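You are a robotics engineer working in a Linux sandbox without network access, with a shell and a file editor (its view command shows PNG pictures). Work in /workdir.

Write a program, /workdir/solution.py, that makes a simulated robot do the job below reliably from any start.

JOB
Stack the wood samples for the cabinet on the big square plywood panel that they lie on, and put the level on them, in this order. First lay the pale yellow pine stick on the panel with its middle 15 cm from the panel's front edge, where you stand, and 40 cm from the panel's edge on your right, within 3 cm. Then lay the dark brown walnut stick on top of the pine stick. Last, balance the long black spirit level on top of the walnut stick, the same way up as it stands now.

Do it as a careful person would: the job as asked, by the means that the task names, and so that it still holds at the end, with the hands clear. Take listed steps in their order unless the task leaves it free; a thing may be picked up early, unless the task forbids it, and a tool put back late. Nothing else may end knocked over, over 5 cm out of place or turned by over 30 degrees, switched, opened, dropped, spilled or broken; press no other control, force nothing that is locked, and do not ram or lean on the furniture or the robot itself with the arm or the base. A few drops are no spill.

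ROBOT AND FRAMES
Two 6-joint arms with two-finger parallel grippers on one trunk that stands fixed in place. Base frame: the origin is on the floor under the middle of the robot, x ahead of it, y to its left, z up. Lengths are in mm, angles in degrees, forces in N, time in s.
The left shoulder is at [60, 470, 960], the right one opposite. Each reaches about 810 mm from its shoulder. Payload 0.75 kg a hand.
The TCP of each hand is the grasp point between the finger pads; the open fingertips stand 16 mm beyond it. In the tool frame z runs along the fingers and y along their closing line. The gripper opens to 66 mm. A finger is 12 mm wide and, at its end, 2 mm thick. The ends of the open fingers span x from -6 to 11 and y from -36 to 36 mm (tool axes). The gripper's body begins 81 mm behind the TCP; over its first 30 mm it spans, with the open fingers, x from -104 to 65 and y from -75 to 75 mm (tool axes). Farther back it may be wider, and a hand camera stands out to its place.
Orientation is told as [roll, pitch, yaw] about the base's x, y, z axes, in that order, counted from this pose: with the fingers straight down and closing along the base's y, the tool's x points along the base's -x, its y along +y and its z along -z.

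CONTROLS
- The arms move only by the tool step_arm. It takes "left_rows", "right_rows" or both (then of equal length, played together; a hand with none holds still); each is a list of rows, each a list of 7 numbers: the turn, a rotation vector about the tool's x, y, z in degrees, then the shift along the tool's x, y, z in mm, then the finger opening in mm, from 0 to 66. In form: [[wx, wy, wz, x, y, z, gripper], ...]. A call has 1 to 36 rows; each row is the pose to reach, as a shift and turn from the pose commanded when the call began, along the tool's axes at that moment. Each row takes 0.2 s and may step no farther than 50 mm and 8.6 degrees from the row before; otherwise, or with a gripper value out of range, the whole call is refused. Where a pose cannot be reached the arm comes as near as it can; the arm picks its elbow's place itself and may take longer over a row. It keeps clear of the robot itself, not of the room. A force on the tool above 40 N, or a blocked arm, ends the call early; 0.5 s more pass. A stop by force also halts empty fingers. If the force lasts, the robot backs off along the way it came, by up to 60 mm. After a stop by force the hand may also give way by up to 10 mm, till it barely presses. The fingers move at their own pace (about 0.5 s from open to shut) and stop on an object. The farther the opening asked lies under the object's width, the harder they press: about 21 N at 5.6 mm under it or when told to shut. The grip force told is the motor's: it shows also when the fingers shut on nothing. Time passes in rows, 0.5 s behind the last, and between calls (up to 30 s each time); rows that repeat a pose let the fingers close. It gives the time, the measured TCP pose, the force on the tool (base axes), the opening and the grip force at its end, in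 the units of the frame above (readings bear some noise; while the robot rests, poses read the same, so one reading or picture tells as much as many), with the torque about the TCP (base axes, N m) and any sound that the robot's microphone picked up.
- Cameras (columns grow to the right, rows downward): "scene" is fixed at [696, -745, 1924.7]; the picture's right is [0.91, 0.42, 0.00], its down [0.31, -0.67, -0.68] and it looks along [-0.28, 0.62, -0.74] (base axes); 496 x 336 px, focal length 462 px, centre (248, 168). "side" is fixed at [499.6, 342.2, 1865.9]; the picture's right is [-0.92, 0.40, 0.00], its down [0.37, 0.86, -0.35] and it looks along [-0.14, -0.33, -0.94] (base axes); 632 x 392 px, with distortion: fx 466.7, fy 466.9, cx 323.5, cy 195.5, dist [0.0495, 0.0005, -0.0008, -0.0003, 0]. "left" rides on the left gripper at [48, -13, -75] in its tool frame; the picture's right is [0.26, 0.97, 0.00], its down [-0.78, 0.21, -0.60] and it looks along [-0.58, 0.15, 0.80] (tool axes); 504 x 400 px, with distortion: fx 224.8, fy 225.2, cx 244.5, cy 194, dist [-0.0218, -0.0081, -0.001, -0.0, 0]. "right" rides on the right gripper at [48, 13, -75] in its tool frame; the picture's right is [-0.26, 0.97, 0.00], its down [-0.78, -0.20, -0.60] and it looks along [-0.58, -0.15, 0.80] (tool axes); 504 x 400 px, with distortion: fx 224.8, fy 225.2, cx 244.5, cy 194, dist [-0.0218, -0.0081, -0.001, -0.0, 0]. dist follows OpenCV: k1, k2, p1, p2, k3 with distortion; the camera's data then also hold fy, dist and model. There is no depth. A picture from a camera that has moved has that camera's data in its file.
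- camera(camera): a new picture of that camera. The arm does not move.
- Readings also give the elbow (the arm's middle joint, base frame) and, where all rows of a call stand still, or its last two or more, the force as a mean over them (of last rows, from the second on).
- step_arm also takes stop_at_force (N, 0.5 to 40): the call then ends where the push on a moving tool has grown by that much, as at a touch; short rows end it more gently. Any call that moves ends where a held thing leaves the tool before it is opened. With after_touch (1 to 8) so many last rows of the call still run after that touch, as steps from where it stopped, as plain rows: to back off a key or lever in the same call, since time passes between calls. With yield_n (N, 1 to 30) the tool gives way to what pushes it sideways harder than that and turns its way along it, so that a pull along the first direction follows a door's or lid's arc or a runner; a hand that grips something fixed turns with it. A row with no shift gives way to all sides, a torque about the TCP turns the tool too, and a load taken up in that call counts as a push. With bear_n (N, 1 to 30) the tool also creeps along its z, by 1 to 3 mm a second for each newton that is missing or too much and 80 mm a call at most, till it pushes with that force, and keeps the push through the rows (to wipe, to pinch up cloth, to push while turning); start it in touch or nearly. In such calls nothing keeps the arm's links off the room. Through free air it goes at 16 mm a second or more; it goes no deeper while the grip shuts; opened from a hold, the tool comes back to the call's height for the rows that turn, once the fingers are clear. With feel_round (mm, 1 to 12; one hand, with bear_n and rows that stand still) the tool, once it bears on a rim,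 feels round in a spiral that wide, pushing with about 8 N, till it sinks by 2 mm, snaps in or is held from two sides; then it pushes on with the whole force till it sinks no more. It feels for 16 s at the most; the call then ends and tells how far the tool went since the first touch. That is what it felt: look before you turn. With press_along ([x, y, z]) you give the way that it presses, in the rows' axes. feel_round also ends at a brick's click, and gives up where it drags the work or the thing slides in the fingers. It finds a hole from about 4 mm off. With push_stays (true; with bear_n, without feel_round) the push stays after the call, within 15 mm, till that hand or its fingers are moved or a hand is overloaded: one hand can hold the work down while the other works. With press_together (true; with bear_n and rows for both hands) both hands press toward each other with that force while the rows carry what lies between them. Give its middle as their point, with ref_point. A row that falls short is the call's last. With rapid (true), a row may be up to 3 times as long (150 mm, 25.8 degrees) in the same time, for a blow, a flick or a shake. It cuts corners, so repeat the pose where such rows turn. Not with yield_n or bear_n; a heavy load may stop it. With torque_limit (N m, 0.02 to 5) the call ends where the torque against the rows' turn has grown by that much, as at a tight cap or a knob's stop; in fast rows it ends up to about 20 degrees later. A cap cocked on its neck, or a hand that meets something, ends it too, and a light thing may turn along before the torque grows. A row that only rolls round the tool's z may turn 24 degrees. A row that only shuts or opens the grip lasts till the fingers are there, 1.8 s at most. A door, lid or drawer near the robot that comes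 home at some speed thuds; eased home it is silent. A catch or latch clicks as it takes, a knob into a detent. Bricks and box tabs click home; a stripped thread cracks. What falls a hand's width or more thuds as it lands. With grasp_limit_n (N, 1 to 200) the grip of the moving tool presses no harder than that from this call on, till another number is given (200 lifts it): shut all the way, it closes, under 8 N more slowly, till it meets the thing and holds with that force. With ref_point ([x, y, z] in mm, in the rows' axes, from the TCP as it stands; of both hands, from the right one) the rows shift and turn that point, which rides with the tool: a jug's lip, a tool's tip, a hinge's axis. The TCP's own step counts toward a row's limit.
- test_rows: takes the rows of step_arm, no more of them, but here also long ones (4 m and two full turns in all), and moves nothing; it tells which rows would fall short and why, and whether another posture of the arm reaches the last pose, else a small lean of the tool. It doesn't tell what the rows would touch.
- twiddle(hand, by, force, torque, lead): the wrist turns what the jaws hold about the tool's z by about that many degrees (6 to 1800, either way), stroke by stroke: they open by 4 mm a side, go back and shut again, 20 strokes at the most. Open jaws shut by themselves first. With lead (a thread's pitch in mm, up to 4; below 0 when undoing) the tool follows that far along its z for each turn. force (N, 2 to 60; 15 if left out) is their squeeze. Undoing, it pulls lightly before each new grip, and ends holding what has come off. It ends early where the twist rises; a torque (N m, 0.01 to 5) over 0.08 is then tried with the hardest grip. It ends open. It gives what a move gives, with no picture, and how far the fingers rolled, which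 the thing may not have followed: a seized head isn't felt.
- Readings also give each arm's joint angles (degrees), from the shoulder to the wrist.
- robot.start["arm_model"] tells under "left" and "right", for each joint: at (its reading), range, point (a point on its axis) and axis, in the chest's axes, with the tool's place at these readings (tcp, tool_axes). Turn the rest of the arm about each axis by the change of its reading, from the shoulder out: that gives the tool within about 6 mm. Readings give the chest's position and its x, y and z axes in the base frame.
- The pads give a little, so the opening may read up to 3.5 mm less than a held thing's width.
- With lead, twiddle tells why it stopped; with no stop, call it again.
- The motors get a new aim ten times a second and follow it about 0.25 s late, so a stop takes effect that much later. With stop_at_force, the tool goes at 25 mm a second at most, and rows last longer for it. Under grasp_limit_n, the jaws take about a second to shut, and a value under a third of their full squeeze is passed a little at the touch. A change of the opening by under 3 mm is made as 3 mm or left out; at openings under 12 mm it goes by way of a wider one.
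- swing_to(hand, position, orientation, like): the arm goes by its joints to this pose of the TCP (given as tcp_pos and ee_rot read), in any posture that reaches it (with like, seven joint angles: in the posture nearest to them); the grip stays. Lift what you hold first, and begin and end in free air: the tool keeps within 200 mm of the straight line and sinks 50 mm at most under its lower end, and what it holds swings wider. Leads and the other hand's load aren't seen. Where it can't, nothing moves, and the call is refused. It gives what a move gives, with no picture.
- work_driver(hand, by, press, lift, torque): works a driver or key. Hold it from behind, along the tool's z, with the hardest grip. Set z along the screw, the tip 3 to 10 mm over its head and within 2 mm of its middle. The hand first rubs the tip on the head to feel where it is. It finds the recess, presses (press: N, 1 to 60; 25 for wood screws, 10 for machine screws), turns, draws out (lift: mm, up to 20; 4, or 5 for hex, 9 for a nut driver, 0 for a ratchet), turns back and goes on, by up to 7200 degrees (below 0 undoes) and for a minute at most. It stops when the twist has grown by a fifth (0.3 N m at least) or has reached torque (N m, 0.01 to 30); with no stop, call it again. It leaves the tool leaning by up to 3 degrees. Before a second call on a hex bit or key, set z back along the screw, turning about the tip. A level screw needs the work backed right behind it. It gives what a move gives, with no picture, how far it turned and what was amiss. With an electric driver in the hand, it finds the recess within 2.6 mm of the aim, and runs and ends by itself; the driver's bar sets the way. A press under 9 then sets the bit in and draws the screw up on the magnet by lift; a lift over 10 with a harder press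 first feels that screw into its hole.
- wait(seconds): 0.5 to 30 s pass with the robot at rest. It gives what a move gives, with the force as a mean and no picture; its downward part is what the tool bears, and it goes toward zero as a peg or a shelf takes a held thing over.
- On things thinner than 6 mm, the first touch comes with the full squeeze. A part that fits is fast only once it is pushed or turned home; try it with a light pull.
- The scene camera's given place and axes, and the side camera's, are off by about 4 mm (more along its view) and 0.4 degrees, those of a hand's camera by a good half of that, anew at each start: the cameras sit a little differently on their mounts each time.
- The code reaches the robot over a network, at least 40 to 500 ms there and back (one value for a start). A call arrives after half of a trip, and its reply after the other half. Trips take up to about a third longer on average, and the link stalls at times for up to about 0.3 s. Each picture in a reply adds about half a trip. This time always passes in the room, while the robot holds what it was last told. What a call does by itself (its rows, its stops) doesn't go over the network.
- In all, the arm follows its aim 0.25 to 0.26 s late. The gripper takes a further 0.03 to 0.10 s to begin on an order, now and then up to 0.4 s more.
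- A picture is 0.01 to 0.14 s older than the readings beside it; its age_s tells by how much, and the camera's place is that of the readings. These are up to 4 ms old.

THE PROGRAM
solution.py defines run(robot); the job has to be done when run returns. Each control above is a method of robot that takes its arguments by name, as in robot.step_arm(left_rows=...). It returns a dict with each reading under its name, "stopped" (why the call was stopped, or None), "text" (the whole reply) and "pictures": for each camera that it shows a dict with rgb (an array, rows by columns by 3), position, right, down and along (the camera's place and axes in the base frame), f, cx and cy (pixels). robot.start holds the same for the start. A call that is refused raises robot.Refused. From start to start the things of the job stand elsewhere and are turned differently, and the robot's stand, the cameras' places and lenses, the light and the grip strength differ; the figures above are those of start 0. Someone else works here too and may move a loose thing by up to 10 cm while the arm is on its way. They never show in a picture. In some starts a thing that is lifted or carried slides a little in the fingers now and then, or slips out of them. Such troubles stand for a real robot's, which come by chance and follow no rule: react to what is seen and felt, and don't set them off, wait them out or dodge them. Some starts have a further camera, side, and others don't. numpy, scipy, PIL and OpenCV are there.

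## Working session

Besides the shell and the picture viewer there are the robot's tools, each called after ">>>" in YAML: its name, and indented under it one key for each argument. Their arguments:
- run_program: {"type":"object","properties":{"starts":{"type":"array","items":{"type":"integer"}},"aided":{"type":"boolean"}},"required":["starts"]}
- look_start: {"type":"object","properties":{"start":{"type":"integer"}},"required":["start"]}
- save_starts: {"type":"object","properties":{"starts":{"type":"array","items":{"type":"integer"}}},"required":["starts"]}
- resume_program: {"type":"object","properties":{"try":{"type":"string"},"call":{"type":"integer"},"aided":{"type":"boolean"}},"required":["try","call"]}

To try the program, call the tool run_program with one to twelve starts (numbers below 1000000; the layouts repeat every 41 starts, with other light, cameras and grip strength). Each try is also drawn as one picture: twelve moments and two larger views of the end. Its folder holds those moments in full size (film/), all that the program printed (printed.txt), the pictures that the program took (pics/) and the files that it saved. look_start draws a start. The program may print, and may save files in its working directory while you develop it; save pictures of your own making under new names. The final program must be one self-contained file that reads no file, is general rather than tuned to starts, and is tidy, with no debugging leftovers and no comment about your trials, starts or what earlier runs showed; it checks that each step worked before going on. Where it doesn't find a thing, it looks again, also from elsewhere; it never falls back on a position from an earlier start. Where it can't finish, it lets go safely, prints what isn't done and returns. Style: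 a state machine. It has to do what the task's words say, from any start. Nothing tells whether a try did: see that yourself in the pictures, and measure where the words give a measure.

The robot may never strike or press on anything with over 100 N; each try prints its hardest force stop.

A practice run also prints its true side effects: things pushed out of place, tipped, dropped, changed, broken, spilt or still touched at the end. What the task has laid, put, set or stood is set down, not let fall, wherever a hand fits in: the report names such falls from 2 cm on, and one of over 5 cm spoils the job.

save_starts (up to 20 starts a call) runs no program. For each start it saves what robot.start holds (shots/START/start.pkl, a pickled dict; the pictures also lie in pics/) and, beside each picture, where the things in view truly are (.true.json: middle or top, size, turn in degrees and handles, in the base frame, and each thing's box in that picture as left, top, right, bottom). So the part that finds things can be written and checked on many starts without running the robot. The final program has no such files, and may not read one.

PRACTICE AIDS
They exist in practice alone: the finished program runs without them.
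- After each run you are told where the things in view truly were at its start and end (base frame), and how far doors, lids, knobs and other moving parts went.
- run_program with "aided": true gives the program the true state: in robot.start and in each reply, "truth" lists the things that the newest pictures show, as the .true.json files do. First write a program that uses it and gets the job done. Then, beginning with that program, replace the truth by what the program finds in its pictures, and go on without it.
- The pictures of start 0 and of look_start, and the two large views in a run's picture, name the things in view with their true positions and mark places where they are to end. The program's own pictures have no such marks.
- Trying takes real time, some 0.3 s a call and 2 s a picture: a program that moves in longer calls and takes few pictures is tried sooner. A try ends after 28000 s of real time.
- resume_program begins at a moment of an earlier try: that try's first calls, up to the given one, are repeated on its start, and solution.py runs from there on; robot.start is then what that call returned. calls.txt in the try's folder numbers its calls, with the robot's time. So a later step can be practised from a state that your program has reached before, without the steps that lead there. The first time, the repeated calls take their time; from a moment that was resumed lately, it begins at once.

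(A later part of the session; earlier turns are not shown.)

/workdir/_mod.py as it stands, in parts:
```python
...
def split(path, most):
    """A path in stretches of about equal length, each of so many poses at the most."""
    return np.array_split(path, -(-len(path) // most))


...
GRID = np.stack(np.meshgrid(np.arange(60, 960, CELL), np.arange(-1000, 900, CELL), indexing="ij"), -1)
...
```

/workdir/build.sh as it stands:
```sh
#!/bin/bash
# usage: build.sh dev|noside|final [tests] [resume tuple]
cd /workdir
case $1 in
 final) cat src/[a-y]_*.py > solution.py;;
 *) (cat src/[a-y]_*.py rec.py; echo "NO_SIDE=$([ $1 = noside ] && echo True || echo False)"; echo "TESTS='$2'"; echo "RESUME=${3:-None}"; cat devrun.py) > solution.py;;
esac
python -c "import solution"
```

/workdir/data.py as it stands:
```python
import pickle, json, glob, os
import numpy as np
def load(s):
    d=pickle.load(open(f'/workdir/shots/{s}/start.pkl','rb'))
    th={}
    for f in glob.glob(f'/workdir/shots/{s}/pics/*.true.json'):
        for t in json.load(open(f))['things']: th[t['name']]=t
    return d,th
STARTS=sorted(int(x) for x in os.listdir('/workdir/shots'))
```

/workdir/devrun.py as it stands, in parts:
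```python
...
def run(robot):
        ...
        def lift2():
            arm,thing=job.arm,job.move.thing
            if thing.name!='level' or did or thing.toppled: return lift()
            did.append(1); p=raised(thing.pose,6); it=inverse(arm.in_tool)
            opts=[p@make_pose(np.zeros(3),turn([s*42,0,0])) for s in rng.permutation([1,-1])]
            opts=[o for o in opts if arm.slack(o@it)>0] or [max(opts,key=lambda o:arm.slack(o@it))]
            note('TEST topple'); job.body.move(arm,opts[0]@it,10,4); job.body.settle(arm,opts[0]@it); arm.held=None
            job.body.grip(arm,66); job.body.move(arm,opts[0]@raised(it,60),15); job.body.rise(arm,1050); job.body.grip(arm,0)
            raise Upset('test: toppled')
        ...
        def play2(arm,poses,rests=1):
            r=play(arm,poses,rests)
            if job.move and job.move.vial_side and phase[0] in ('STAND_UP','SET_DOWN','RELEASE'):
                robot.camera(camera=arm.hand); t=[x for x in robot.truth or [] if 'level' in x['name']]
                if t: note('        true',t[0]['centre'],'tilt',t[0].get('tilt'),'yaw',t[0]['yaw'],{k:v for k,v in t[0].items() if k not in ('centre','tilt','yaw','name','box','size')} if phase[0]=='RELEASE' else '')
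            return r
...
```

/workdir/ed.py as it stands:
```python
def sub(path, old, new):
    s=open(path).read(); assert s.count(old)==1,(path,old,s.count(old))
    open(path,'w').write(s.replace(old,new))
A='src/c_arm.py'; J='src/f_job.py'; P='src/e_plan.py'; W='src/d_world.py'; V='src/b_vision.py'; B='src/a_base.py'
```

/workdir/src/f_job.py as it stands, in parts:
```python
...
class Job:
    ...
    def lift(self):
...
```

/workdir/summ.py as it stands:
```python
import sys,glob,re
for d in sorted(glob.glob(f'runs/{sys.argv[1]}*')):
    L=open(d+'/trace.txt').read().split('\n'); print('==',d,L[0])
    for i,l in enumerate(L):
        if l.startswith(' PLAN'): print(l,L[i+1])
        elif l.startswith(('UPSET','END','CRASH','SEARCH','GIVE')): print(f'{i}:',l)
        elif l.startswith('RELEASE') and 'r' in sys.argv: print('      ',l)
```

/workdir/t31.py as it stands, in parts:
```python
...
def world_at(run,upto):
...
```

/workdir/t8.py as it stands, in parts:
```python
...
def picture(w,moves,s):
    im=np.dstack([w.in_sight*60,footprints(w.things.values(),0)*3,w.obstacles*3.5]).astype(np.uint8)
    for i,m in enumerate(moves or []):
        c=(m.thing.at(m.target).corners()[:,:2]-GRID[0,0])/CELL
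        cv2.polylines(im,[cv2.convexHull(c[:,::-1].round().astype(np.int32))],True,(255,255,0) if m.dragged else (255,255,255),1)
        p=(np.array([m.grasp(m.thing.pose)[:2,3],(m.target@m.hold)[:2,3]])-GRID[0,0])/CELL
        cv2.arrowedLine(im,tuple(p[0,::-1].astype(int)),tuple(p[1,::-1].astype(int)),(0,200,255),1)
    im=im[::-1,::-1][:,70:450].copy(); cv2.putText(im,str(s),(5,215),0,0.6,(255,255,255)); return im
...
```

```bash
cd /workdir && awk '/^GRASP/{f=1} /^INSPECT/{exit} f' runs/032_start35/trace.txt | cut -c1-200; python summ.py 032 | cut -c1-150
```

```text
GRASP 
   #15 t395 r n3 g66 [482.2, -382.2, 959.8] [-16.1, -9.2, 17.7] F [2.7, 1.6, 8.0] w 65.9 0.0   
   #16 t396 r n4 g66 [483.5, -382.6, 955.8] [-16.2, -10.1, 18.2] F [3.8, 4.9, 19.7] w 65.1 0.0   
   #17 t398 r n4 g0 [484.0, -382.6, 954.1] [-16.0, -10.1, 18.1] F [-2.3, 1.8, 12.9] w 50.3 21.4   
STAND_UP 
   #18 t400 r n5 g0 [479.9, -384.6, 960.0] [-16.0, -8.1, 17.4] F [-10.0, -2.5, -4.6] w 47.7 20.1   
        true [477.0, -386.0, 947.0] tilt 97 yaw 18.0 
   #20 t403 r n4 g0 [484.2, -384.2, 964.1] [-15.9, -8.8, 18.2] F [-9.3, -2.5, -10.6] w 47.7 20.0   
        true [481.0, -385.0, 951.0] tilt 97 yaw 18.0 
   #22 t404 r n3 g0 [484.8, -382.1, 967.3] [-16.0, -9.6, 17.8] F [14.1, 3.8, -4.7] w 47.7 20.2   
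        true [482.0, -383.0, 954.0] tilt 97 yaw 18.0 
   #24 t408 r n10 g0 [486.3, -398.2, 981.3] [10.9, -10.4, 12.9] F [-12.5, 1.0, -11.6] w 47.7 19.3   
        true [479.0, -397.0, 963.0] tilt 72 yaw 17.0 
   #26 t411 r n11 g0 [492.7, -415.6, 983.7] [37.4, -7.9, 7.0] F [-12.8, 2.2, -4.7] w 47.4 19.4   
        true [480.0, -408.0, 962.0] tilt 47 yaw 14.0 
   #28 t414 r n11 g0 [497.9, -429.4, 977.5] [64.7, -4.0, 3.9] F [-16.7, 3.8, 2.6] w 47.4 18.8   
        true [481.0, -412.0, 958.0] tilt 20 yaw 13.0 
   #30 t416 r n3 g0 [497.9, -429.6, 977.3] [64.8, -4.0, 3.9] F [-2.7, -1.5, 11.6] w 47.4 19.3   
        true [481.0, -412.0, 958.0] tilt 20 yaw 13.0 
   #32 t418 r n3 g0 [497.9, -430.0, 977.0] [64.7, -3.6, 3.7] F [-5.0, -2.0, 16.3] w 47.4 19.1   
        true [481.0, -413.0, 958.0] tilt 20 yaw 13.0 
SET_DOWN [ 1.5 21.6  2.9  0.4 -0.6  0.7]
   #34 t420 r n3 g0 [497.9, -430.2, 976.9] [64.7, -3.6, 3.6] F [-3.1, -3.8, 20.1] w 47.4 18.6   
        true [481.0, -413.0, 958.0] tilt 21 yaw 13.0 
RELEASE [ 1.4 21.5  3.1  0.4 -0.7  0.7]
   #36 t427 r n4 g66 [498.1, -428.6, 980.4] [65.2, -2.5, 2.9] F [-3.4, -0.9, 21.8] w 61.0 0.0   
        true [482.0, -417.0, 957.0] tilt 16 yaw 13.0 {'foot_top_z': [932.0, 983.0]}
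   #38 t430 r n9 g66 [498.0, -469.7, 982.2] [63.8, -1.3, 3.3] F [-16.8, 8.5, -0.4] w 65.5 0.0   
        true [484.0, -426.0, 955.0] tilt 0 yaw 13.0 {'foot_top_z': [932.0, 978.0]}
   #40 t432 r n5 g66 [498.3, -473.2, 994.1] [64.3, 0.8, 3.3] F [-4.4, 3.1, -8.7] w 65.9 0.0   
        true [484.0, -426.0, 955.0] tilt 0 yaw 13.0 {'foot_top_z': [932.0, 978.0]}
   #42 t434 r n4 g66 [498.1, -472.1, 1009.4] [63.8, -1.3, 3.2] F [0.3, -0.2, -7.6] w 65.9 0.0   
        true [484.0, -426.0, 955.0] tilt 0 yaw 13.0 {'foot_top_z': [932.0, 978.0]}
== runs/032_start35 cameras ['scene', 'side']
4: SEARCH 
 PLAN 1.1s     level R RIGHT+1 s0 p12 r-18 o66/66 (479,-382,17)->(488,-412,17) z0 c1.0
 PLAN 1.2s     level R lift s0 p24 r0 o54/54 (482,-427,12)->(451,-74,43) z118 c1.5
105: END moves 2 upsets 0
```

```bash
cd /workdir && python - <<'E'
from ed import *
sub('devrun.py',"if thing.name!='level' or did or thing.toppled: return lift()","if thing.name!='level' or len(did)>=2 or thing.toppled: return lift()")
sub('devrun.py',"phase[0] in ('STAND_UP','SET_DOWN','RELEASE')","phase[0] in ('SET_DOWN','RELEASE')")
sub('devrun.py',"{k:v for k,v in t[0].items() if k not in ('centre','tilt','yaw','name','box','size')} if phase[0]=='RELEASE' else '')","t[0].get('foot_top_z'))")
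E
./build.sh dev "topple,tilt"
```

```text
(no output)
```

>>> run_program:
  starts: [71,72,73,74,75,76,77,78,79,80,81,133]
  aided: true

```text
start 71: the program ran to its end; ended at 502 s after 350 calls; force stops 0; side effects: none; picture: runs/033_start71/film.png
truly, at the start (base frame, mm): pine offcut middle [392.0, 244.0, 955.0], turned -90.0 degrees; square plywood panel middle [1014.0, 339.0, 926.0], turned -89.0 degrees; walnut offcut middle [437.0, -182.0, 947.0], turned 113.0 degrees; spirit level middle [550.0, -20.0, 955.0], turned -90.0 degrees; tape measure middle [450.0, 330.0, 965.0], turned -90.0 degrees
truly, at the end (base frame, mm): pine offcut middle [408.0, -34.0, 955.0], turned -90.0 degrees; square plywood panel middle [1014.0, 339.0, 926.0], turned -89.0 degrees; walnut offcut middle [407.0, -33.0, 993.0], turned -180.0 degrees; spirit level middle [406.0, -30.0, 1031.0], turned 180.0 degrees; tape measure middle [450.0, 330.0, 965.0], turned -90.0 degrees

start 72: the program ran to its end; ended at 487 s after 386 calls; force stops 0; side effects: none; picture: runs/033_start72/film.png
truly, at the start (base frame, mm): pine offcut middle [402.0, 307.0, 955.0], turned -90.0 degrees; square plywood panel middle [1064.0, 389.0, 926.0], turned -89.0 degrees; walnut offcut middle [400.0, -116.0, 947.0], turned -5.0 degrees; spirit level middle [521.0, 108.0, 955.0], turned 41.0 degrees; tape measure middle [500.0, 380.0, 965.0], turned -90.0 degrees
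truly, at the end (base frame, mm): pine offcut middle [452.0, 18.0, 955.0], turned 179.0 degrees; square plywood panel middle [1064.0, 389.0, 926.0], turned -89.0 degrees; walnut offcut middle [454.0, 20.0, 993.0], turned 90.0 degrees; spirit level middle [454.0, 20.0, 1031.0], turned -89.0 degrees; tape measure middle [500.0, 380.0, 965.0], turned -90.0 degrees

start 73: the program ran to its end; ended at 569 s after 201 calls; force stops 0; side effects: none; picture: runs/033_start73/film.png
truly, at the start (base frame, mm): pine offcut middle [403.0, 259.0, 955.0], turned -90.0 degrees; square plywood panel middle [1014.0, 339.0, 926.0], turned -89.0 degrees; walnut offcut middle [364.0, -219.0, 947.0], turned 145.0 degrees; spirit level middle [589.0, -72.0, 955.0], turned -74.0 degrees; tape measure middle [450.0, 330.0, 965.0], turned -90.0 degrees
truly, at the end (base frame, mm): pine offcut middle [367.0, -32.0, 951.0], turned 37.0 degrees; square plywood panel middle [1014.0, 339.0, 926.0], turned -89.0 degrees; walnut offcut middle [323.0, -30.0, 948.0], turned 93.0 degrees; spirit level middle [521.0, -79.0, 955.0], turned -90.0 degrees; tape measure middle [450.0, 330.0, 965.0], turned -90.0 degrees
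Not done: the pine stick does not lie at its place on the panel; the walnut stick does not lie on the pine stick; the level does not rest on the walnut stick. The last trouble was that no way was found to bring the things to the stack.

start 74: the program ran to its end; ended at 673 s after 440 calls; force stops 0; side effects: none; picture: runs/033_start74/film.png
truly, at the start (base frame, mm): pine offcut middle [357.0, 128.0, 955.0], turned -90.0 degrees; square plywood panel middle [1014.0, 239.0, 926.0], turned -89.0 degrees; walnut offcut middle [406.0, -175.0, 947.0], turned -14.0 degrees; spirit level middle [601.0, -164.0, 955.0], turned 107.0 degrees; tape measure middle [450.0, 230.0, 965.0], turned -90.0 degrees
truly, at the end (base frame, mm): pine offcut middle [405.0, -133.0, 955.0], turned -160.0 degrees; square plywood panel middle [1014.0, 239.0, 926.0], turned -89.0 degrees; walnut offcut middle [391.0, -112.0, 993.0], turned -73.0 degrees; spirit level middle [389.0, -108.0, 1031.0], turned 106.0 degrees

start 75: the program ran to its end; ended at 391 s after 56 calls; force stops 0; side effects: none; picture: runs/033_start75/film.png
truly, at the start (base frame, mm): pine offcut middle [464.0, 262.0, 955.0], turned -90.0 degrees; square plywood panel middle [1014.0, 339.0, 926.0], turned -89.0 degrees; walnut offcut middle [358.0, -196.0, 947.0], turned 117.0 degrees; spirit level middle [550.0, -20.0, 955.0], turned -90.0 degrees; tape measure middle [450.0, 330.0, 965.0], turned -90.0 degrees
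truly, at the end (base frame, mm): pine offcut middle [464.0, 262.0, 955.0], turned -90.0 degrees; square plywood panel middle [1014.0, 339.0, 926.0], turned -89.0 degrees; walnut offcut middle [358.0, -196.0, 947.0], turned 117.0 degrees; spirit level middle [550.0, -20.0, 955.0], turned -90.0 degrees; tape measure middle [450.0, 330.0, 965.0], turned -90.0 degrees
Not done: the pine stick does not lie at its place on the panel; the walnut stick does not lie on the pine stick; the level does not rest on the walnut stick. The last trouble was that no way was found to bring the things to the stack.

start 76: the program ran to its end; ended at 442 s after 330 calls; force stops 0; side effects: level tipped; picture: runs/033_start76/film.png
truly, at the start (base frame, mm): pine offcut middle [368.0, 63.0, 955.0], turned -90.0 degrees; square plywood panel middle [1064.0, 289.0, 926.0], turned -89.0 degrees; walnut offcut middle [519.0, -141.0, 947.0], turned 65.0 degrees; spirit level middle [643.0, -77.0, 955.0], turned 85.0 degrees; tape measure middle [500.0, 280.0, 965.0], turned -90.0 degrees
truly, at the end (base frame, mm): pine offcut middle [455.0, -80.0, 955.0], turned 141.0 degrees; square plywood panel middle [1064.0, 289.0, 926.0], turned -89.0 degrees; walnut offcut middle [454.0, -76.0, 993.0], turned 52.0 degrees; spirit level middle [509.0, -262.0, 944.0], turned 66.0 degrees
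Not done: the level does not rest on the walnut stick. The last trouble was that the level did not come to rest on its place.

start 77: the program ran to its end; ended at 452 s after 338 calls; force stops 0; side effects: none; picture: runs/033_start77/film.png
truly, at the start (base frame, mm): pine offcut middle [517.0, 88.0, 955.0], turned -90.0 degrees; square plywood panel middle [1114.0, 239.0, 926.0], turned -89.0 degrees; walnut offcut middle [427.0, -179.0, 947.0], turned 129.0 degrees; spirit level middle [650.0, -120.0, 955.0], turned -90.0 degrees
truly, at the end (base frame, mm): pine offcut middle [506.0, -130.0, 955.0], turned 69.0 degrees; square plywood panel middle [1114.0, 239.0, 926.0], turned -89.0 degrees; walnut offcut middle [505.0, -129.0, 993.0], turned -21.0 degrees; spirit level middle [505.0, -127.0, 1031.0], turned 158.0 degrees

start 78: the program ran to its end; ended at 637 s after 418 calls; force stops 0; side effects: none; picture: runs/033_start78/film.png
truly, at the start (base frame, mm): pine offcut middle [404.0, 122.0, 955.0], turned -90.0 degrees; square plywood panel middle [1064.0, 289.0, 926.0], turned -89.0 degrees; walnut offcut middle [375.0, -229.0, 947.0], turned 72.0 degrees; spirit level middle [629.0, -4.0, 955.0], turned 78.0 degrees; tape measure middle [500.0, 280.0, 965.0], turned -90.0 degrees
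truly, at the end (base frame, mm): pine offcut middle [457.0, -78.0, 955.0], turned 100.0 degrees; square plywood panel middle [1064.0, 289.0, 926.0], turned -89.0 degrees; walnut offcut middle [458.0, -78.0, 993.0], turned 10.0 degrees; spirit level middle [460.0, -76.0, 1031.0], turned 9.0 degrees

start 79: the program ran to its end; ended at 801 s after 502 calls; force stops 0; side effects: none; picture: runs/033_start79/film.png
truly, at the start (base frame, mm): pine offcut middle [381.0, 249.0, 955.0], turned -90.0 degrees; square plywood panel middle [1014.0, 389.0, 926.0], turned -89.0 degrees; walnut offcut middle [440.0, -192.0, 947.0], turned -133.0 degrees; spirit level middle [605.0, -19.0, 955.0], turned 88.0 degrees; tape measure middle [450.0, 380.0, 965.0], turned -90.0 degrees
truly, at the end (base frame, mm): pine offcut middle [406.0, 17.0, 955.0], turned -180.0 degrees; square plywood panel middle [1014.0, 389.0, 926.0], turned -89.0 degrees; walnut offcut middle [409.0, 18.0, 993.0], turned -89.0 degrees; spirit level middle [411.0, 20.0, 1031.0], turned 91.0 degrees; tape measure middle [450.0, 380.0, 965.0], turned -90.0 degrees

start 80: the program ran to its end; ended at 1657 s after 895 calls; force stops 0; side effects: level tipped; level on the floor; level was dropped, not set down; picture: runs/033_start80/film.png
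truly, at the start (base frame, mm): pine offcut middle [369.0, 250.0, 955.0], turned -90.0 degrees; square plywood panel middle [1064.0, 389.0, 926.0], turned -89.0 degrees; walnut offcut middle [374.0, -200.0, 947.0], turned 58.0 degrees; spirit level middle [515.0, 63.0, 955.0], turned 37.0 degrees; tape measure middle [500.0, 380.0, 965.0], turned -90.0 degrees
truly, at the end (base frame, mm): pine offcut middle [456.0, 18.0, 955.0], turned -142.0 degrees; square plywood panel middle [1064.0, 389.0, 926.0], turned -89.0 degrees; walnut offcut middle [457.0, 17.0, 993.0], turned 128.0 degrees; spirit level middle [127.0, 474.0, 12.0], turned 130.0 degrees; tape measure middle [500.0, 380.0, 965.0], turned -90.0 degrees
Not done: the level does not rest on the walnut stick. The last trouble was that not all of the things and the panel's corner could be found.

start 81: the program ran to its end; ended at 601 s after 369 calls; force stops 0; side effects: level tipped; level was dropped, not set down; picture: runs/033_start81/film.png
truly, at the start (base frame, mm): pine offcut middle [436.0, 205.0, 955.0], turned -90.0 degrees; square plywood panel middle [1014.0, 389.0, 926.0], turned -89.0 degrees; walnut offcut middle [327.0, -144.0, 947.0], turned -27.0 degrees; spirit level middle [584.0, 8.0, 955.0], turned 95.0 degrees; tape measure middle [450.0, 380.0, 965.0], turned -90.0 degrees
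truly, at the end (base frame, mm): pine offcut middle [406.0, 18.0, 955.0], turned 180.0 degrees; square plywood panel middle [1014.0, 389.0, 926.0], turned -89.0 degrees; walnut offcut middle [406.0, 20.0, 993.0], turned -90.0 degrees; spirit level middle [172.0, 162.0, 58.0], turned 95.0 degrees; tape measure middle [450.0, 380.0, 965.0], turned -90.0 degrees
Not done: the level does not rest on the walnut stick. The last trouble was that not all of the things and the panel's corner could be found.

start 133: the program ran to its end; ended at 704 s after 430 calls; force stops 0; side effects: none; picture: runs/033_start133/film.png
truly, at the start (base frame, mm): pine offcut middle [371.0, 258.0, 955.0], turned -90.0 degrees; square plywood panel middle [1014.0, 339.0, 926.0], turned -89.0 degrees; walnut offcut middle [343.0, -215.0, 947.0], turned 54.0 degrees; spirit level middle [576.0, 7.0, 955.0], turned 101.0 degrees; tape measure middle [450.0, 330.0, 965.0], turned -90.0 degrees
truly, at the end (base frame, mm): pine offcut middle [407.0, -31.0, 955.0], turned -159.0 degrees; square plywood panel middle [1014.0, 339.0, 926.0], turned -89.0 degrees; walnut offcut middle [405.0, -33.0, 993.0], turned 111.0 degrees; spirit level middle [406.0, -32.0, 1031.0], turned 112.0 degrees; tape measure middle [450.0, 330.0, 965.0], turned -90.0 degrees
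```

```bash
cd /workdir; for s in 75 73 76; do python summ.py 033_start$s | cut -c1-170 | head -40; done; head -30 runs/033_start75/trace.txt | cut -c1-260
```

```text
== runs/033_start75 cameras ['scene', 'side']
 PLAN 186.8s     
10: SEARCH 
 PLAN 144.7s     
17: SEARCH 
 PLAN 189.2s     
24: SEARCH 
 PLAN 181.9s     
31: SEARCH 
 PLAN 157.6s     
38: SEARCH 
 PLAN 187.7s     
45: SEARCH 
 PLAN 133.7s     
52: SEARCH 
 PLAN 123.6s     
59: SEARCH 
 PLAN 128.0s     
66: SEARCH 
 PLAN 133.4s     
73: SEARCH 
 PLAN 146.6s     
80: SEARCH 
81: GIVE_UP 
82: END moves 0 upsets 0
== runs/033_start73 cameras ['scene', 'side']
 PLAN 1.6s     pine L lift s-18 p24 r0 o66/66 (398,259,0)->(399,-31,-90) z42 c1.7
 PLAN 1.0s     walnut R lift s0 p24 r0 o62/62 (358,-219,144)->(399,-31,90) z87 c1.4
 PLAN 1.0s     level L drag s-206 p34 r0 o54/54 (584,-72,-73)->(492,-80,-89) z0 c1.2
 PLAN 0.7s     level R lift s0 p34 r0 o54/54 (499,-80,91)->(398,-32,90) z118 c1.5
169: UPSET test: toppled
 PLAN 176.2s     
183: SEARCH 
 PLAN 164.0s     
190: SEARCH 
 PLAN 155.8s     
197: SEARCH 
 PLAN 162.8s     
204: SEARCH 
 PLAN 167.6s     
211: SEARCH 
 PLAN 122.6s     
218: SEARCH 
 PLAN 118.4s     
225: SEARCH 
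 PLAN 128.2s     
232: SEARCH 
 PLAN 134.5s     
239: SEARCH 
 PLAN 156.4s     
246: SEARCH 
 PLAN 153.8s     
253: SEARCH 
254: GIVE_UP 
255: END moves 4 upsets 1
== runs/033_start76 cameras ['scene', 'side']
7: SEARCH 
 PLAN 1.4s     level R drag s-206 p18 r-14 o66/54 (643,-78,85)->(548,-281,60) z0 c1.4
 PLAN 1.1s     pine L lift s0 p12 r0 o66/66 (367,63,0)->(335,16,-89) z42 c1.3
 PLAN 0.9s     pine R lift s0 p24 r0 o66/66 (336,12,90)->(454,-82,50) z42 c1.3
 PLAN 0.5s     walnut R lift s0 p24 r0 o62/62 (518,-141,65)->(456,-80,50) z88 c1.2
 PLAN 0.5s     level R lift s0 p24 r0 o54/54 (540,-284,61)->(453,-76,52) z118 c1.4
239: UPSET test: toppled
 PLAN 1.4s     level R lift s0 p0 r0 o66/66 (512,-260,64)->(478,-231,15) z42 c1.1
272: UPSET the level slid down to the fingertips
 PLAN 1.8s     level R lift s0 p12 r0 o66/66 (511,-259,64)->(478,-231,15) z42 c1.2
351: UPSET the level did not come to rest on its place
381: UPSET the level did not come to rest on its place
384: UPSET the level did not come to rest on its place
387: UPSET the level did not come to rest on its place
390: UPSET the level did not come to rest on its place
393: UPSET the level did not come to rest on its place
396: UPSET the level did not come to rest on its place
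399: UPSET the level did not come to rest on its place
402: UPSET the level did not come to rest on its place
405: UPSET the level did not come to rest on its place
408: UPSET the level did not come to rest on its place
411: UPSET the level did not come to rest on its place
414: UPSET the level did not come to rest on its place
417: UPSET the level did not come to rest on its place
420: UPSET the level did not come to rest on its place
423: UPSET the level did not come to rest on its place
426: UPSET the level did not come to rest on its place
427: GIVE_UP [  0.0   0.0 -16.9  -0.5   0.1   0.0]
431: END moves 7 upsets 19
cameras ['scene', 'side']
SURVEY 
   #1 t2 l n8 g66 [249.5, 367.3, 1141.7] [-0.2, 0.2, 0.1] F [8.6, -6.6, 8.2] w 65.9 0.0   
   #2 t5 l n7 g66 [212.4, 600.1, 1147.2] [-0.9, 0.1, 0.0] F [-6.7, -7.2, -9.8] w 65.9 0.0   
   #3 t8 r n8 g66 [244.2, -376.9, 1141.1] [0.1, 0.2, -0.1] F [9.3, 6.2, 8.1] w 65.9 0.1   
   #4 t10 r n7 g66 [214.3, -601.7, 1146.4] [1.1, 0.4, -0.1] F [-6.0, 7.8, -10.6] w 65.9 0.1   
 SURVEY[0] 3.9s corner True goal [401.5 -33.5] l(547,-21,955|90.0) w(354,-199,947|117.0) p(461,261,955|-0.2)  TRUTH p(464,262,955|0.0 t0.0) w(358,-196,947|117.0 t0.0) l(550,-20,955|-90.0 t0.0)
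PLAN 
 PLAN 186.8s
    
SEARCH 
   #7 t44 r n6 g66 [258.1, -450.8, 1224.0] [-0.7, -12.1, 25.2] F [-6.7, -2.1, -15.6] w 65.9 0.0   
 SURVEY[1] 1.0s corner True goal [401.3 -33.6] l(547,-21,955|90.0) w(355,-199,947|116.9) p(461,261,955|-0.2)  TRUTH p(464,262,955|0.0 t0.0) w(358,-196,947|117.0 t0.0) l(550,-20,955|-90.0 t0.0)
   #11 t49 r n6 g66 [229.9, -592.1, 1157.8] [1.1, 0.9, 0.5] F [1.5, 0.7, 8.4] w 65.9 0.1   
PLAN 
 PLAN 144.7s
    
SEARCH 
   #12 t81 l n7 g66 [297.8, 400.5, 1219.4] [0.1, -11.3, -35.2] F [-8.7, 4.2, -14.0] w 65.9 0.0   
 SURVEY[2] 1.3s corner True goal [401.3 -33.6] l(547,-21,955|90.0) w(354,-199,947|117.0) p(462,261,955|-0.2)  TRUTH p(464,262,955|0.0 t0.0) w(358,-196,947|117.0 t0.0) l(550,-20,955|-90.0 t0.0)
   #16 t87 l n8 g66 [225.8, 596.5, 1155.5] [-2.8, -0.8, 3.5] F [1.3, -1.1, 7.3] w 65.9 0.0   
PLAN 
 PLAN 189.2s
    
SEARCH 
   #17 t120 r n10 g66 [360.7, -293.3, 1217.5] [1.2, -10.6, 49.8] F [-13.2, -8.0, -19.4] w 65.9 0.1   
 SURVEY[3] 1.4s corner True goal [401.4 -33.6] l(547,-22,955|90.0) w(354,-199,947|117.0) p(461,261,955|-0.1)  TRUTH p(464,262,955|0.0 t0.0) w(358,-196,947|117.0 t0.0) l(550,-20,955|-90.0 t0.0)
   #21 t126 r n10 g66 [228.3, -596.8, 1150.9] [1.2, 1.1, 1.3] F [0.8, 0.5, 9.2] w 65.9 0.1   
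PLAN 
 PLAN 181.9s
```

View /workdir/runs/033_start75/film.png

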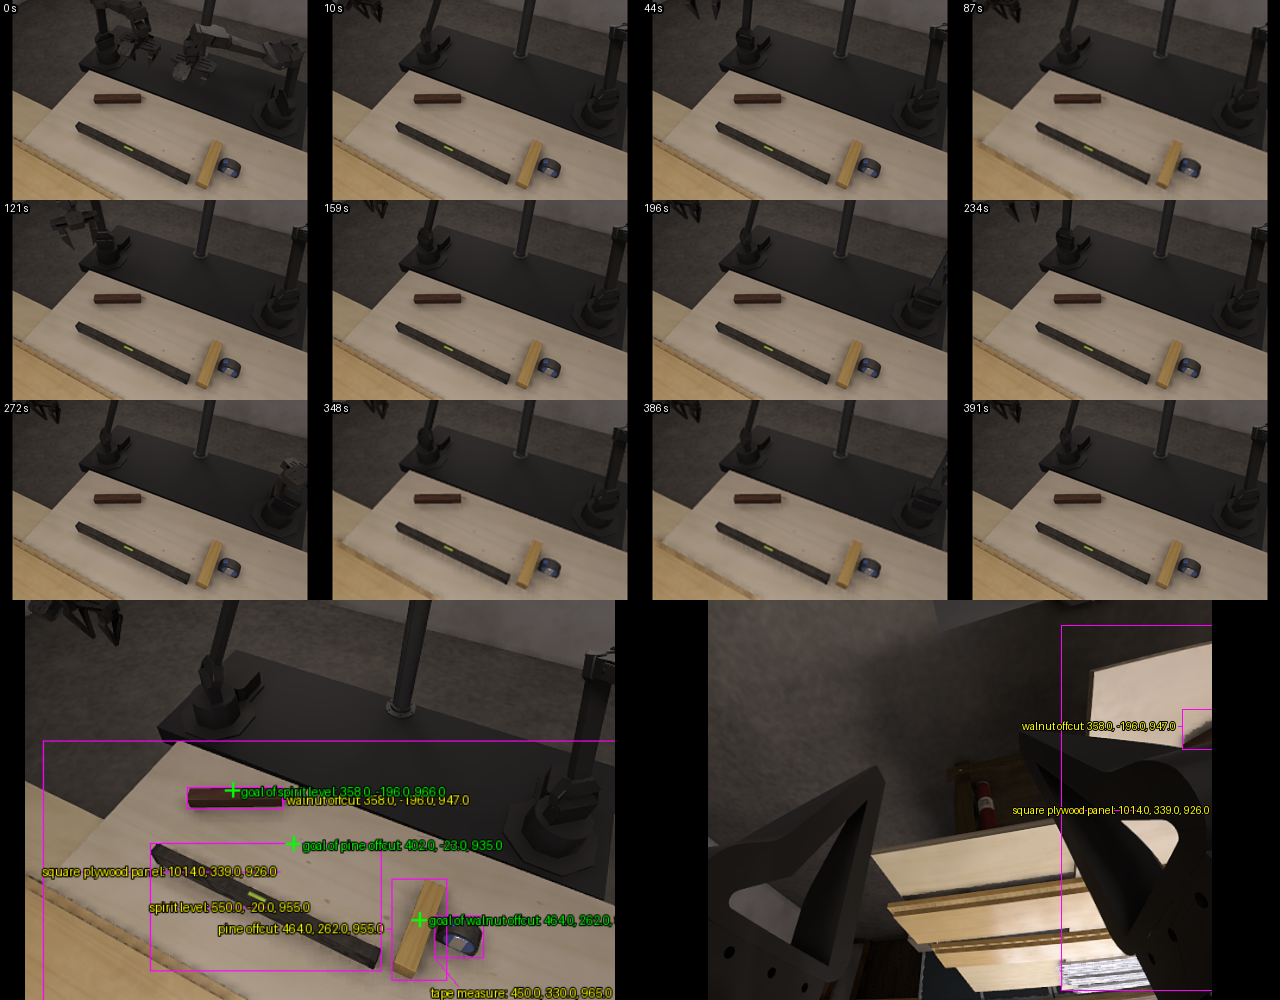

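```bash
cd /workdir && cat t31.py; echo ----; cat t32.py; echo ----; cat replay.py; echo ---; cat t8.py | head -40; python - <<'E'
import json,glob
d=json.load(open(glob.glob('shots/0/pics/*scene.true.json')[0])) if glob.glob('shots/0/pics/*scene.true.json') else json.load(open(glob.glob('shots/0/**/*scene*.true.json',recursive=True)[0]))
print([x for x in (d if isinstance(d,list) else d['things']) if 'tape' in x['name']])
E
```

```text
"""world of a run after a given survey, chained from the start (with obstacle map)"""
from replay import *
from t8 import describe,picture
import time
def world_at(run,upto):
    log,snaps=loaded(run)
    w=None
    for i,(name,n,a,k,S) in enumerate(snaps[:upto+1]):
        if name!='survey': continue
        w2,go,T,_=restore(run,i)
        if w is not None:
            for key in ('obstacles','in_sight','ever_seen','ever_free','taken','first_views','whites'): setattr(w2,key,getattr(w,key))
        go(); w=w2
    return w
if __name__=='__main__':
    run,i=sys.argv[1].split(':'); w=world_at(run,int(i))
    pickle.dump((w.things,w.panel,w.obstacles,w.in_sight),open(f'v/w_{run}_{i}.pkl','wb'))
    P=Planner(w); P.prepare(); ims=[]
    for leeway,pat in ((7,500),(3,500),(7,3000)):
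        t0=time.time(); moves=P.search(leeway,pat); print(leeway,pat,'%.1fs'%(time.time()-t0),*[describe(m) for m in moves or []],sep='\n   ')
        ims.append(cv2.resize(picture(w,moves,0),None,fx=2,fy=2,interpolation=0))
    tile(ims,2,'v/a.png')
----
from t31 import *
import cProfile,pstats
run,i=sys.argv[1].split(':'); w=world_at(run,int(i)); P=Planner(w); P.prepare()
for leeway,pat in eval(sys.argv[2]):
    n=[0,0]; st,cl=P.stacking,P.clearing; hist={}
    def s2(things,done,yaw): n[0]+=1; hist[('s',done)]=hist.get(('s',done),0)+1; return st(things,done,yaw)
    def c2(things,done,yaw,name): n[1]+=1; hist[(name[0],done)]=hist.get((name[0],done),0)+1; return cl(things,done,yaw,name)
    P.stacking,P.clearing=s2,c2
    t0=time.time(); pr=cProfile.Profile() if 'prof' in sys.argv else None
    moves=pr.runcall(P.search,leeway,pat) if pr else P.search(leeway,pat)
    print(leeway,pat,'%.1fs'%(time.time()-t0),n,hist); print(*[describe(m) for m in moves or []],sep='\n')
    P.stacking,P.clearing=st,cl
    if pr: pstats.Stats(pr).sort_stats('cumtime').print_stats(16)
----
import sys,pickle
from dev import *
np.set_printoptions(precision=1,suppress=True,linewidth=200)
class Replayer:
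    def __init__(s,log,n,cams=None):
        s.start=dict(log[0][2]); s.log=log; s.n=n
        if cams: s.start['pictures']={k:v for k,v in s.start['pictures'].items() if k in cams or k in HANDS}
    def camera(s,camera):
        for name,k,r in s.log[s.n:]:
            if name!='camera': break
            if k['camera']==camera: s.last=r; return r
        raise KeyError(camera)
_cache={}
def loaded(run):
    if run not in _cache:
        _cache.clear(); _cache[run]=(pickle.load(open(f'runs/{run}/log.pkl','rb')),pickle.load(open(f'runs/{run}/snaps.pkl','rb')))
    return _cache[run]
def true_things(log,n):
    known={}
    for i,(name,k,r) in enumerate(log):
        if i>=n and name!='camera': break
        if 'truth' in r: known.update({t['name']:t for t in r['truth']})
    return truth_things(known) if known else None
def restore(run,i):
    log,snaps=loaded(run); name,n,a,k,S=snaps[i]
    cams=eval(open(f'runs/{run}/trace.txt').readline()[8:])
    b=Body(Replayer(log,n,cams)); w=World(b)
    w.things={nm:Thing(nm,sz.copy(),p.copy()) for nm,(sz,p) in S['things'].items()}
    w.panel=None if S['panel'] is None else Thing('panel',np.zeros(3),S['panel'].copy()); w.corner_seen=S['corner_seen']; w.mounts=dict(S['mounts'])
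    for h,d in S['arms'].items():
        for kk,v in d.items(): setattr(b.arms[h],kk,w.things.get(v) if kk=='held' else v)
    w.views=[]; take=w.take
    def take2(names):
        v=take(names); w.views=v; w.clears=[x.clear.copy() for x in v]; w.cls=[{k:c.copy() for k,c in x.classes.items()} for x in v]; return v
    w.take=take2
    a=[b.arms.get(x,w.things.get(x)) if isinstance(x,str) else x for x in a]
    def go():
        r=getattr(w,name)(*a,**k)
        for v,c,cl in zip(w.views,w.clears,w.cls): v.clear=c; v.classes=cl
        return r
    return w,go,true_things(log,n),name
def crop(view,im,things,scale,pad=30):
    if view.name in HANDS: return cv2.resize(im,None,fx=1.25/scale,fy=1.25/scale,interpolation=cv2.INTER_AREA)
    px=np.vstack([view.project(t.corners()) for t in things if t.name!='panel']); px=px[px[:,0]>-1e3]
    if not len(px): return im
    lo=np.maximum((px.min(0)-pad)*scale,0).astype(int); hi=((px.max(0)+pad)*scale).astype(int)
    im=im[lo[1]:hi[1],lo[0]:hi[0]]
    f=min(1,630/max(im.shape[1],1),500/max(im.shape[0],1))
    return cv2.resize(im,None,fx=f,fy=f,interpolation=cv2.INTER_AREA) if im.size else np.zeros((5,5,3),np.uint8)
def show(run,idx,use_truth=False,cls=True):
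    ims=[];n=0
    for i in idx:
        w,go,T,name=restore(run,i); r=go()
        if use_truth: w.things={k:v for k,v in T.items() if k!='panel'}
        print(i,name,r,{n:(t.middle,round(float(yaw_of(t.pose)),1)) for n,t in w.things.items()})
        for nme,t in w.things.items():
            print('   ',nme,[(v.name,agreement(v,t,w.everything()).round().tolist(),vacated(v,t,w.everything())) for v in w.views])
        th=w.everything(); ref=list(w.things.values()) or list(T.values())
        for c in ((False,True) if cls else (False,)):
            row=[crop(v,draw(v,th,3,c),ref,3) for v in w.views]; ims+=row+[np.zeros((5,5,3),np.uint8)]*(3-len(row))
    tile(ims,3,'v/a.png')
if __name__=='__main__':
    show(sys.argv[1],[int(x) for x in sys.argv[2].split(',')],'truth' in sys.argv,'nocls' not in sys.argv)
---
import sys,time
from t7 import *
def describe(m):
    return '%s %s %s s%d p%d r%d o%d/%d ->(%d,%d,%d) z%d c%.1f'%(m.thing.name[0],m.arm.hand[0].upper(),'RIGHT%+d'%m.vial_side if m.vial_side else 'drag' if m.dragged else 'lift',m.hold[0,3],round(np.degrees(np.arccos(-m.hold[2,2]))),round(turn_of(m.lean[:3,:3])[0]),m.opening,m.release_opening,*m.target[:2,3],yaw_of(m.target),max(0,m.travel_z-m.thing.middle[2]),m.cost)
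def picture(w,moves,s):
    im=np.dstack([w.in_sight*60,footprints(w.things.values(),0)*3,w.obstacles*3.5]).astype(np.uint8)
    for i,m in enumerate(moves or []):
        c=(m.thing.at(m.target).corners()[:,:2]-GRID[0,0])/CELL
        cv2.polylines(im,[cv2.convexHull(c[:,::-1].round().astype(np.int32))],True,(255,255,0) if m.dragged else (255,255,255),1)
        p=(np.array([m.grasp(m.thing.pose)[:2,3],(m.target@m.hold)[:2,3]])-GRID[0,0])/CELL
        cv2.arrowedLine(im,tuple(p[0,::-1].astype(int)),tuple(p[1,::-1].astype(int)),(0,200,255),1)
    im=im[::-1,::-1][:,70:450].copy(); cv2.putText(im,str(s),(5,215),0,0.6,(255,255,255)); return im
if __name__=='__main__':
    cams=sys.argv[1].split(','); ims=[]; holds={}
    for s in ([int(x) for x in sys.argv[2].split(',')] if len(sys.argv)>2 else STARTS):
        w,th=world_of(s,cams)
        if len(w.things)<3: print(s,'lost'); continue
        t0=time.time(); P=Planner(w); moves=P.plan()
        print(s,'%.1fs'%(time.time()-t0),' | '.join(describe(m) for m in moves) if moves else None,flush=True)
        ims.append(picture(w,moves,s))
    tile(ims,5,'v/a.png')
[{'name': 'tape measure', 'centre': [450.0, 430.0, 965.0], 'size': [72.0, 32.0, 67.0], 'yaw': -90.0, 'tilt': 1, 'foot_top_z': [932.0, 999.0], 'box': [327, 91, 344, 117]}]
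```

```bash
cd /workdir && export OMP_NUM_THREADS=1 && cat > t35.py <<'E'
from t31 import *
import dev
run,i=sys.argv[1].split(':'); w=world_at(run,int(i))
pickle.dump((w.things,w.panel,w.obstacles,w.in_sight),open(f'v/w_{run}_{i}.pkl','wb'))
ims=[cv2.resize(picture(w,[],0),None,fx=3,fy=3,interpolation=0)]
im=np.dstack([w.taken[0]*120,w.taken[1]*120,w.taken[2]*250]).astype(np.uint8)[::-1,::-1][:,70:450]
ims.append(cv2.resize(im,None,fx=3,fy=3,interpolation=0))
for v in w.views: ims.append(cv2.resize(v.rgb.astype(np.uint8)[...,::-1],None,fx=1.8,fy=1.8))
H=max(x.shape[0] for x in ims);W_=max(x.shape[1] for x in ims)
out=np.zeros((2*H,2*W_,3),np.uint8)
for k,x in enumerate(ims[:4]): out[(k//2)*H:(k//2)*H+x.shape[0],(k%2)*W_:(k%2)*W_+x.shape[1]]=x
cv2.imwrite('v/a.png',cv2.resize(out,None,fx=0.7,fy=0.7,interpolation=cv2.INTER_AREA))
c=GRID[(w.obstacles>0)&(GRID[...,0]<560)&(abs(GRID[...,1])<600)]; print(c.min(0),c.max(0))
c=GRID[(w.obstacles>50)&(GRID[...,0]<560)&(abs(GRID[...,1])<600)]; print(c.min(0),c.max(0))
E
python t35.py 033_start75:0
```

```text
[408. 296.] [464. 368.]
[424. 296.] [464. 360.]
```

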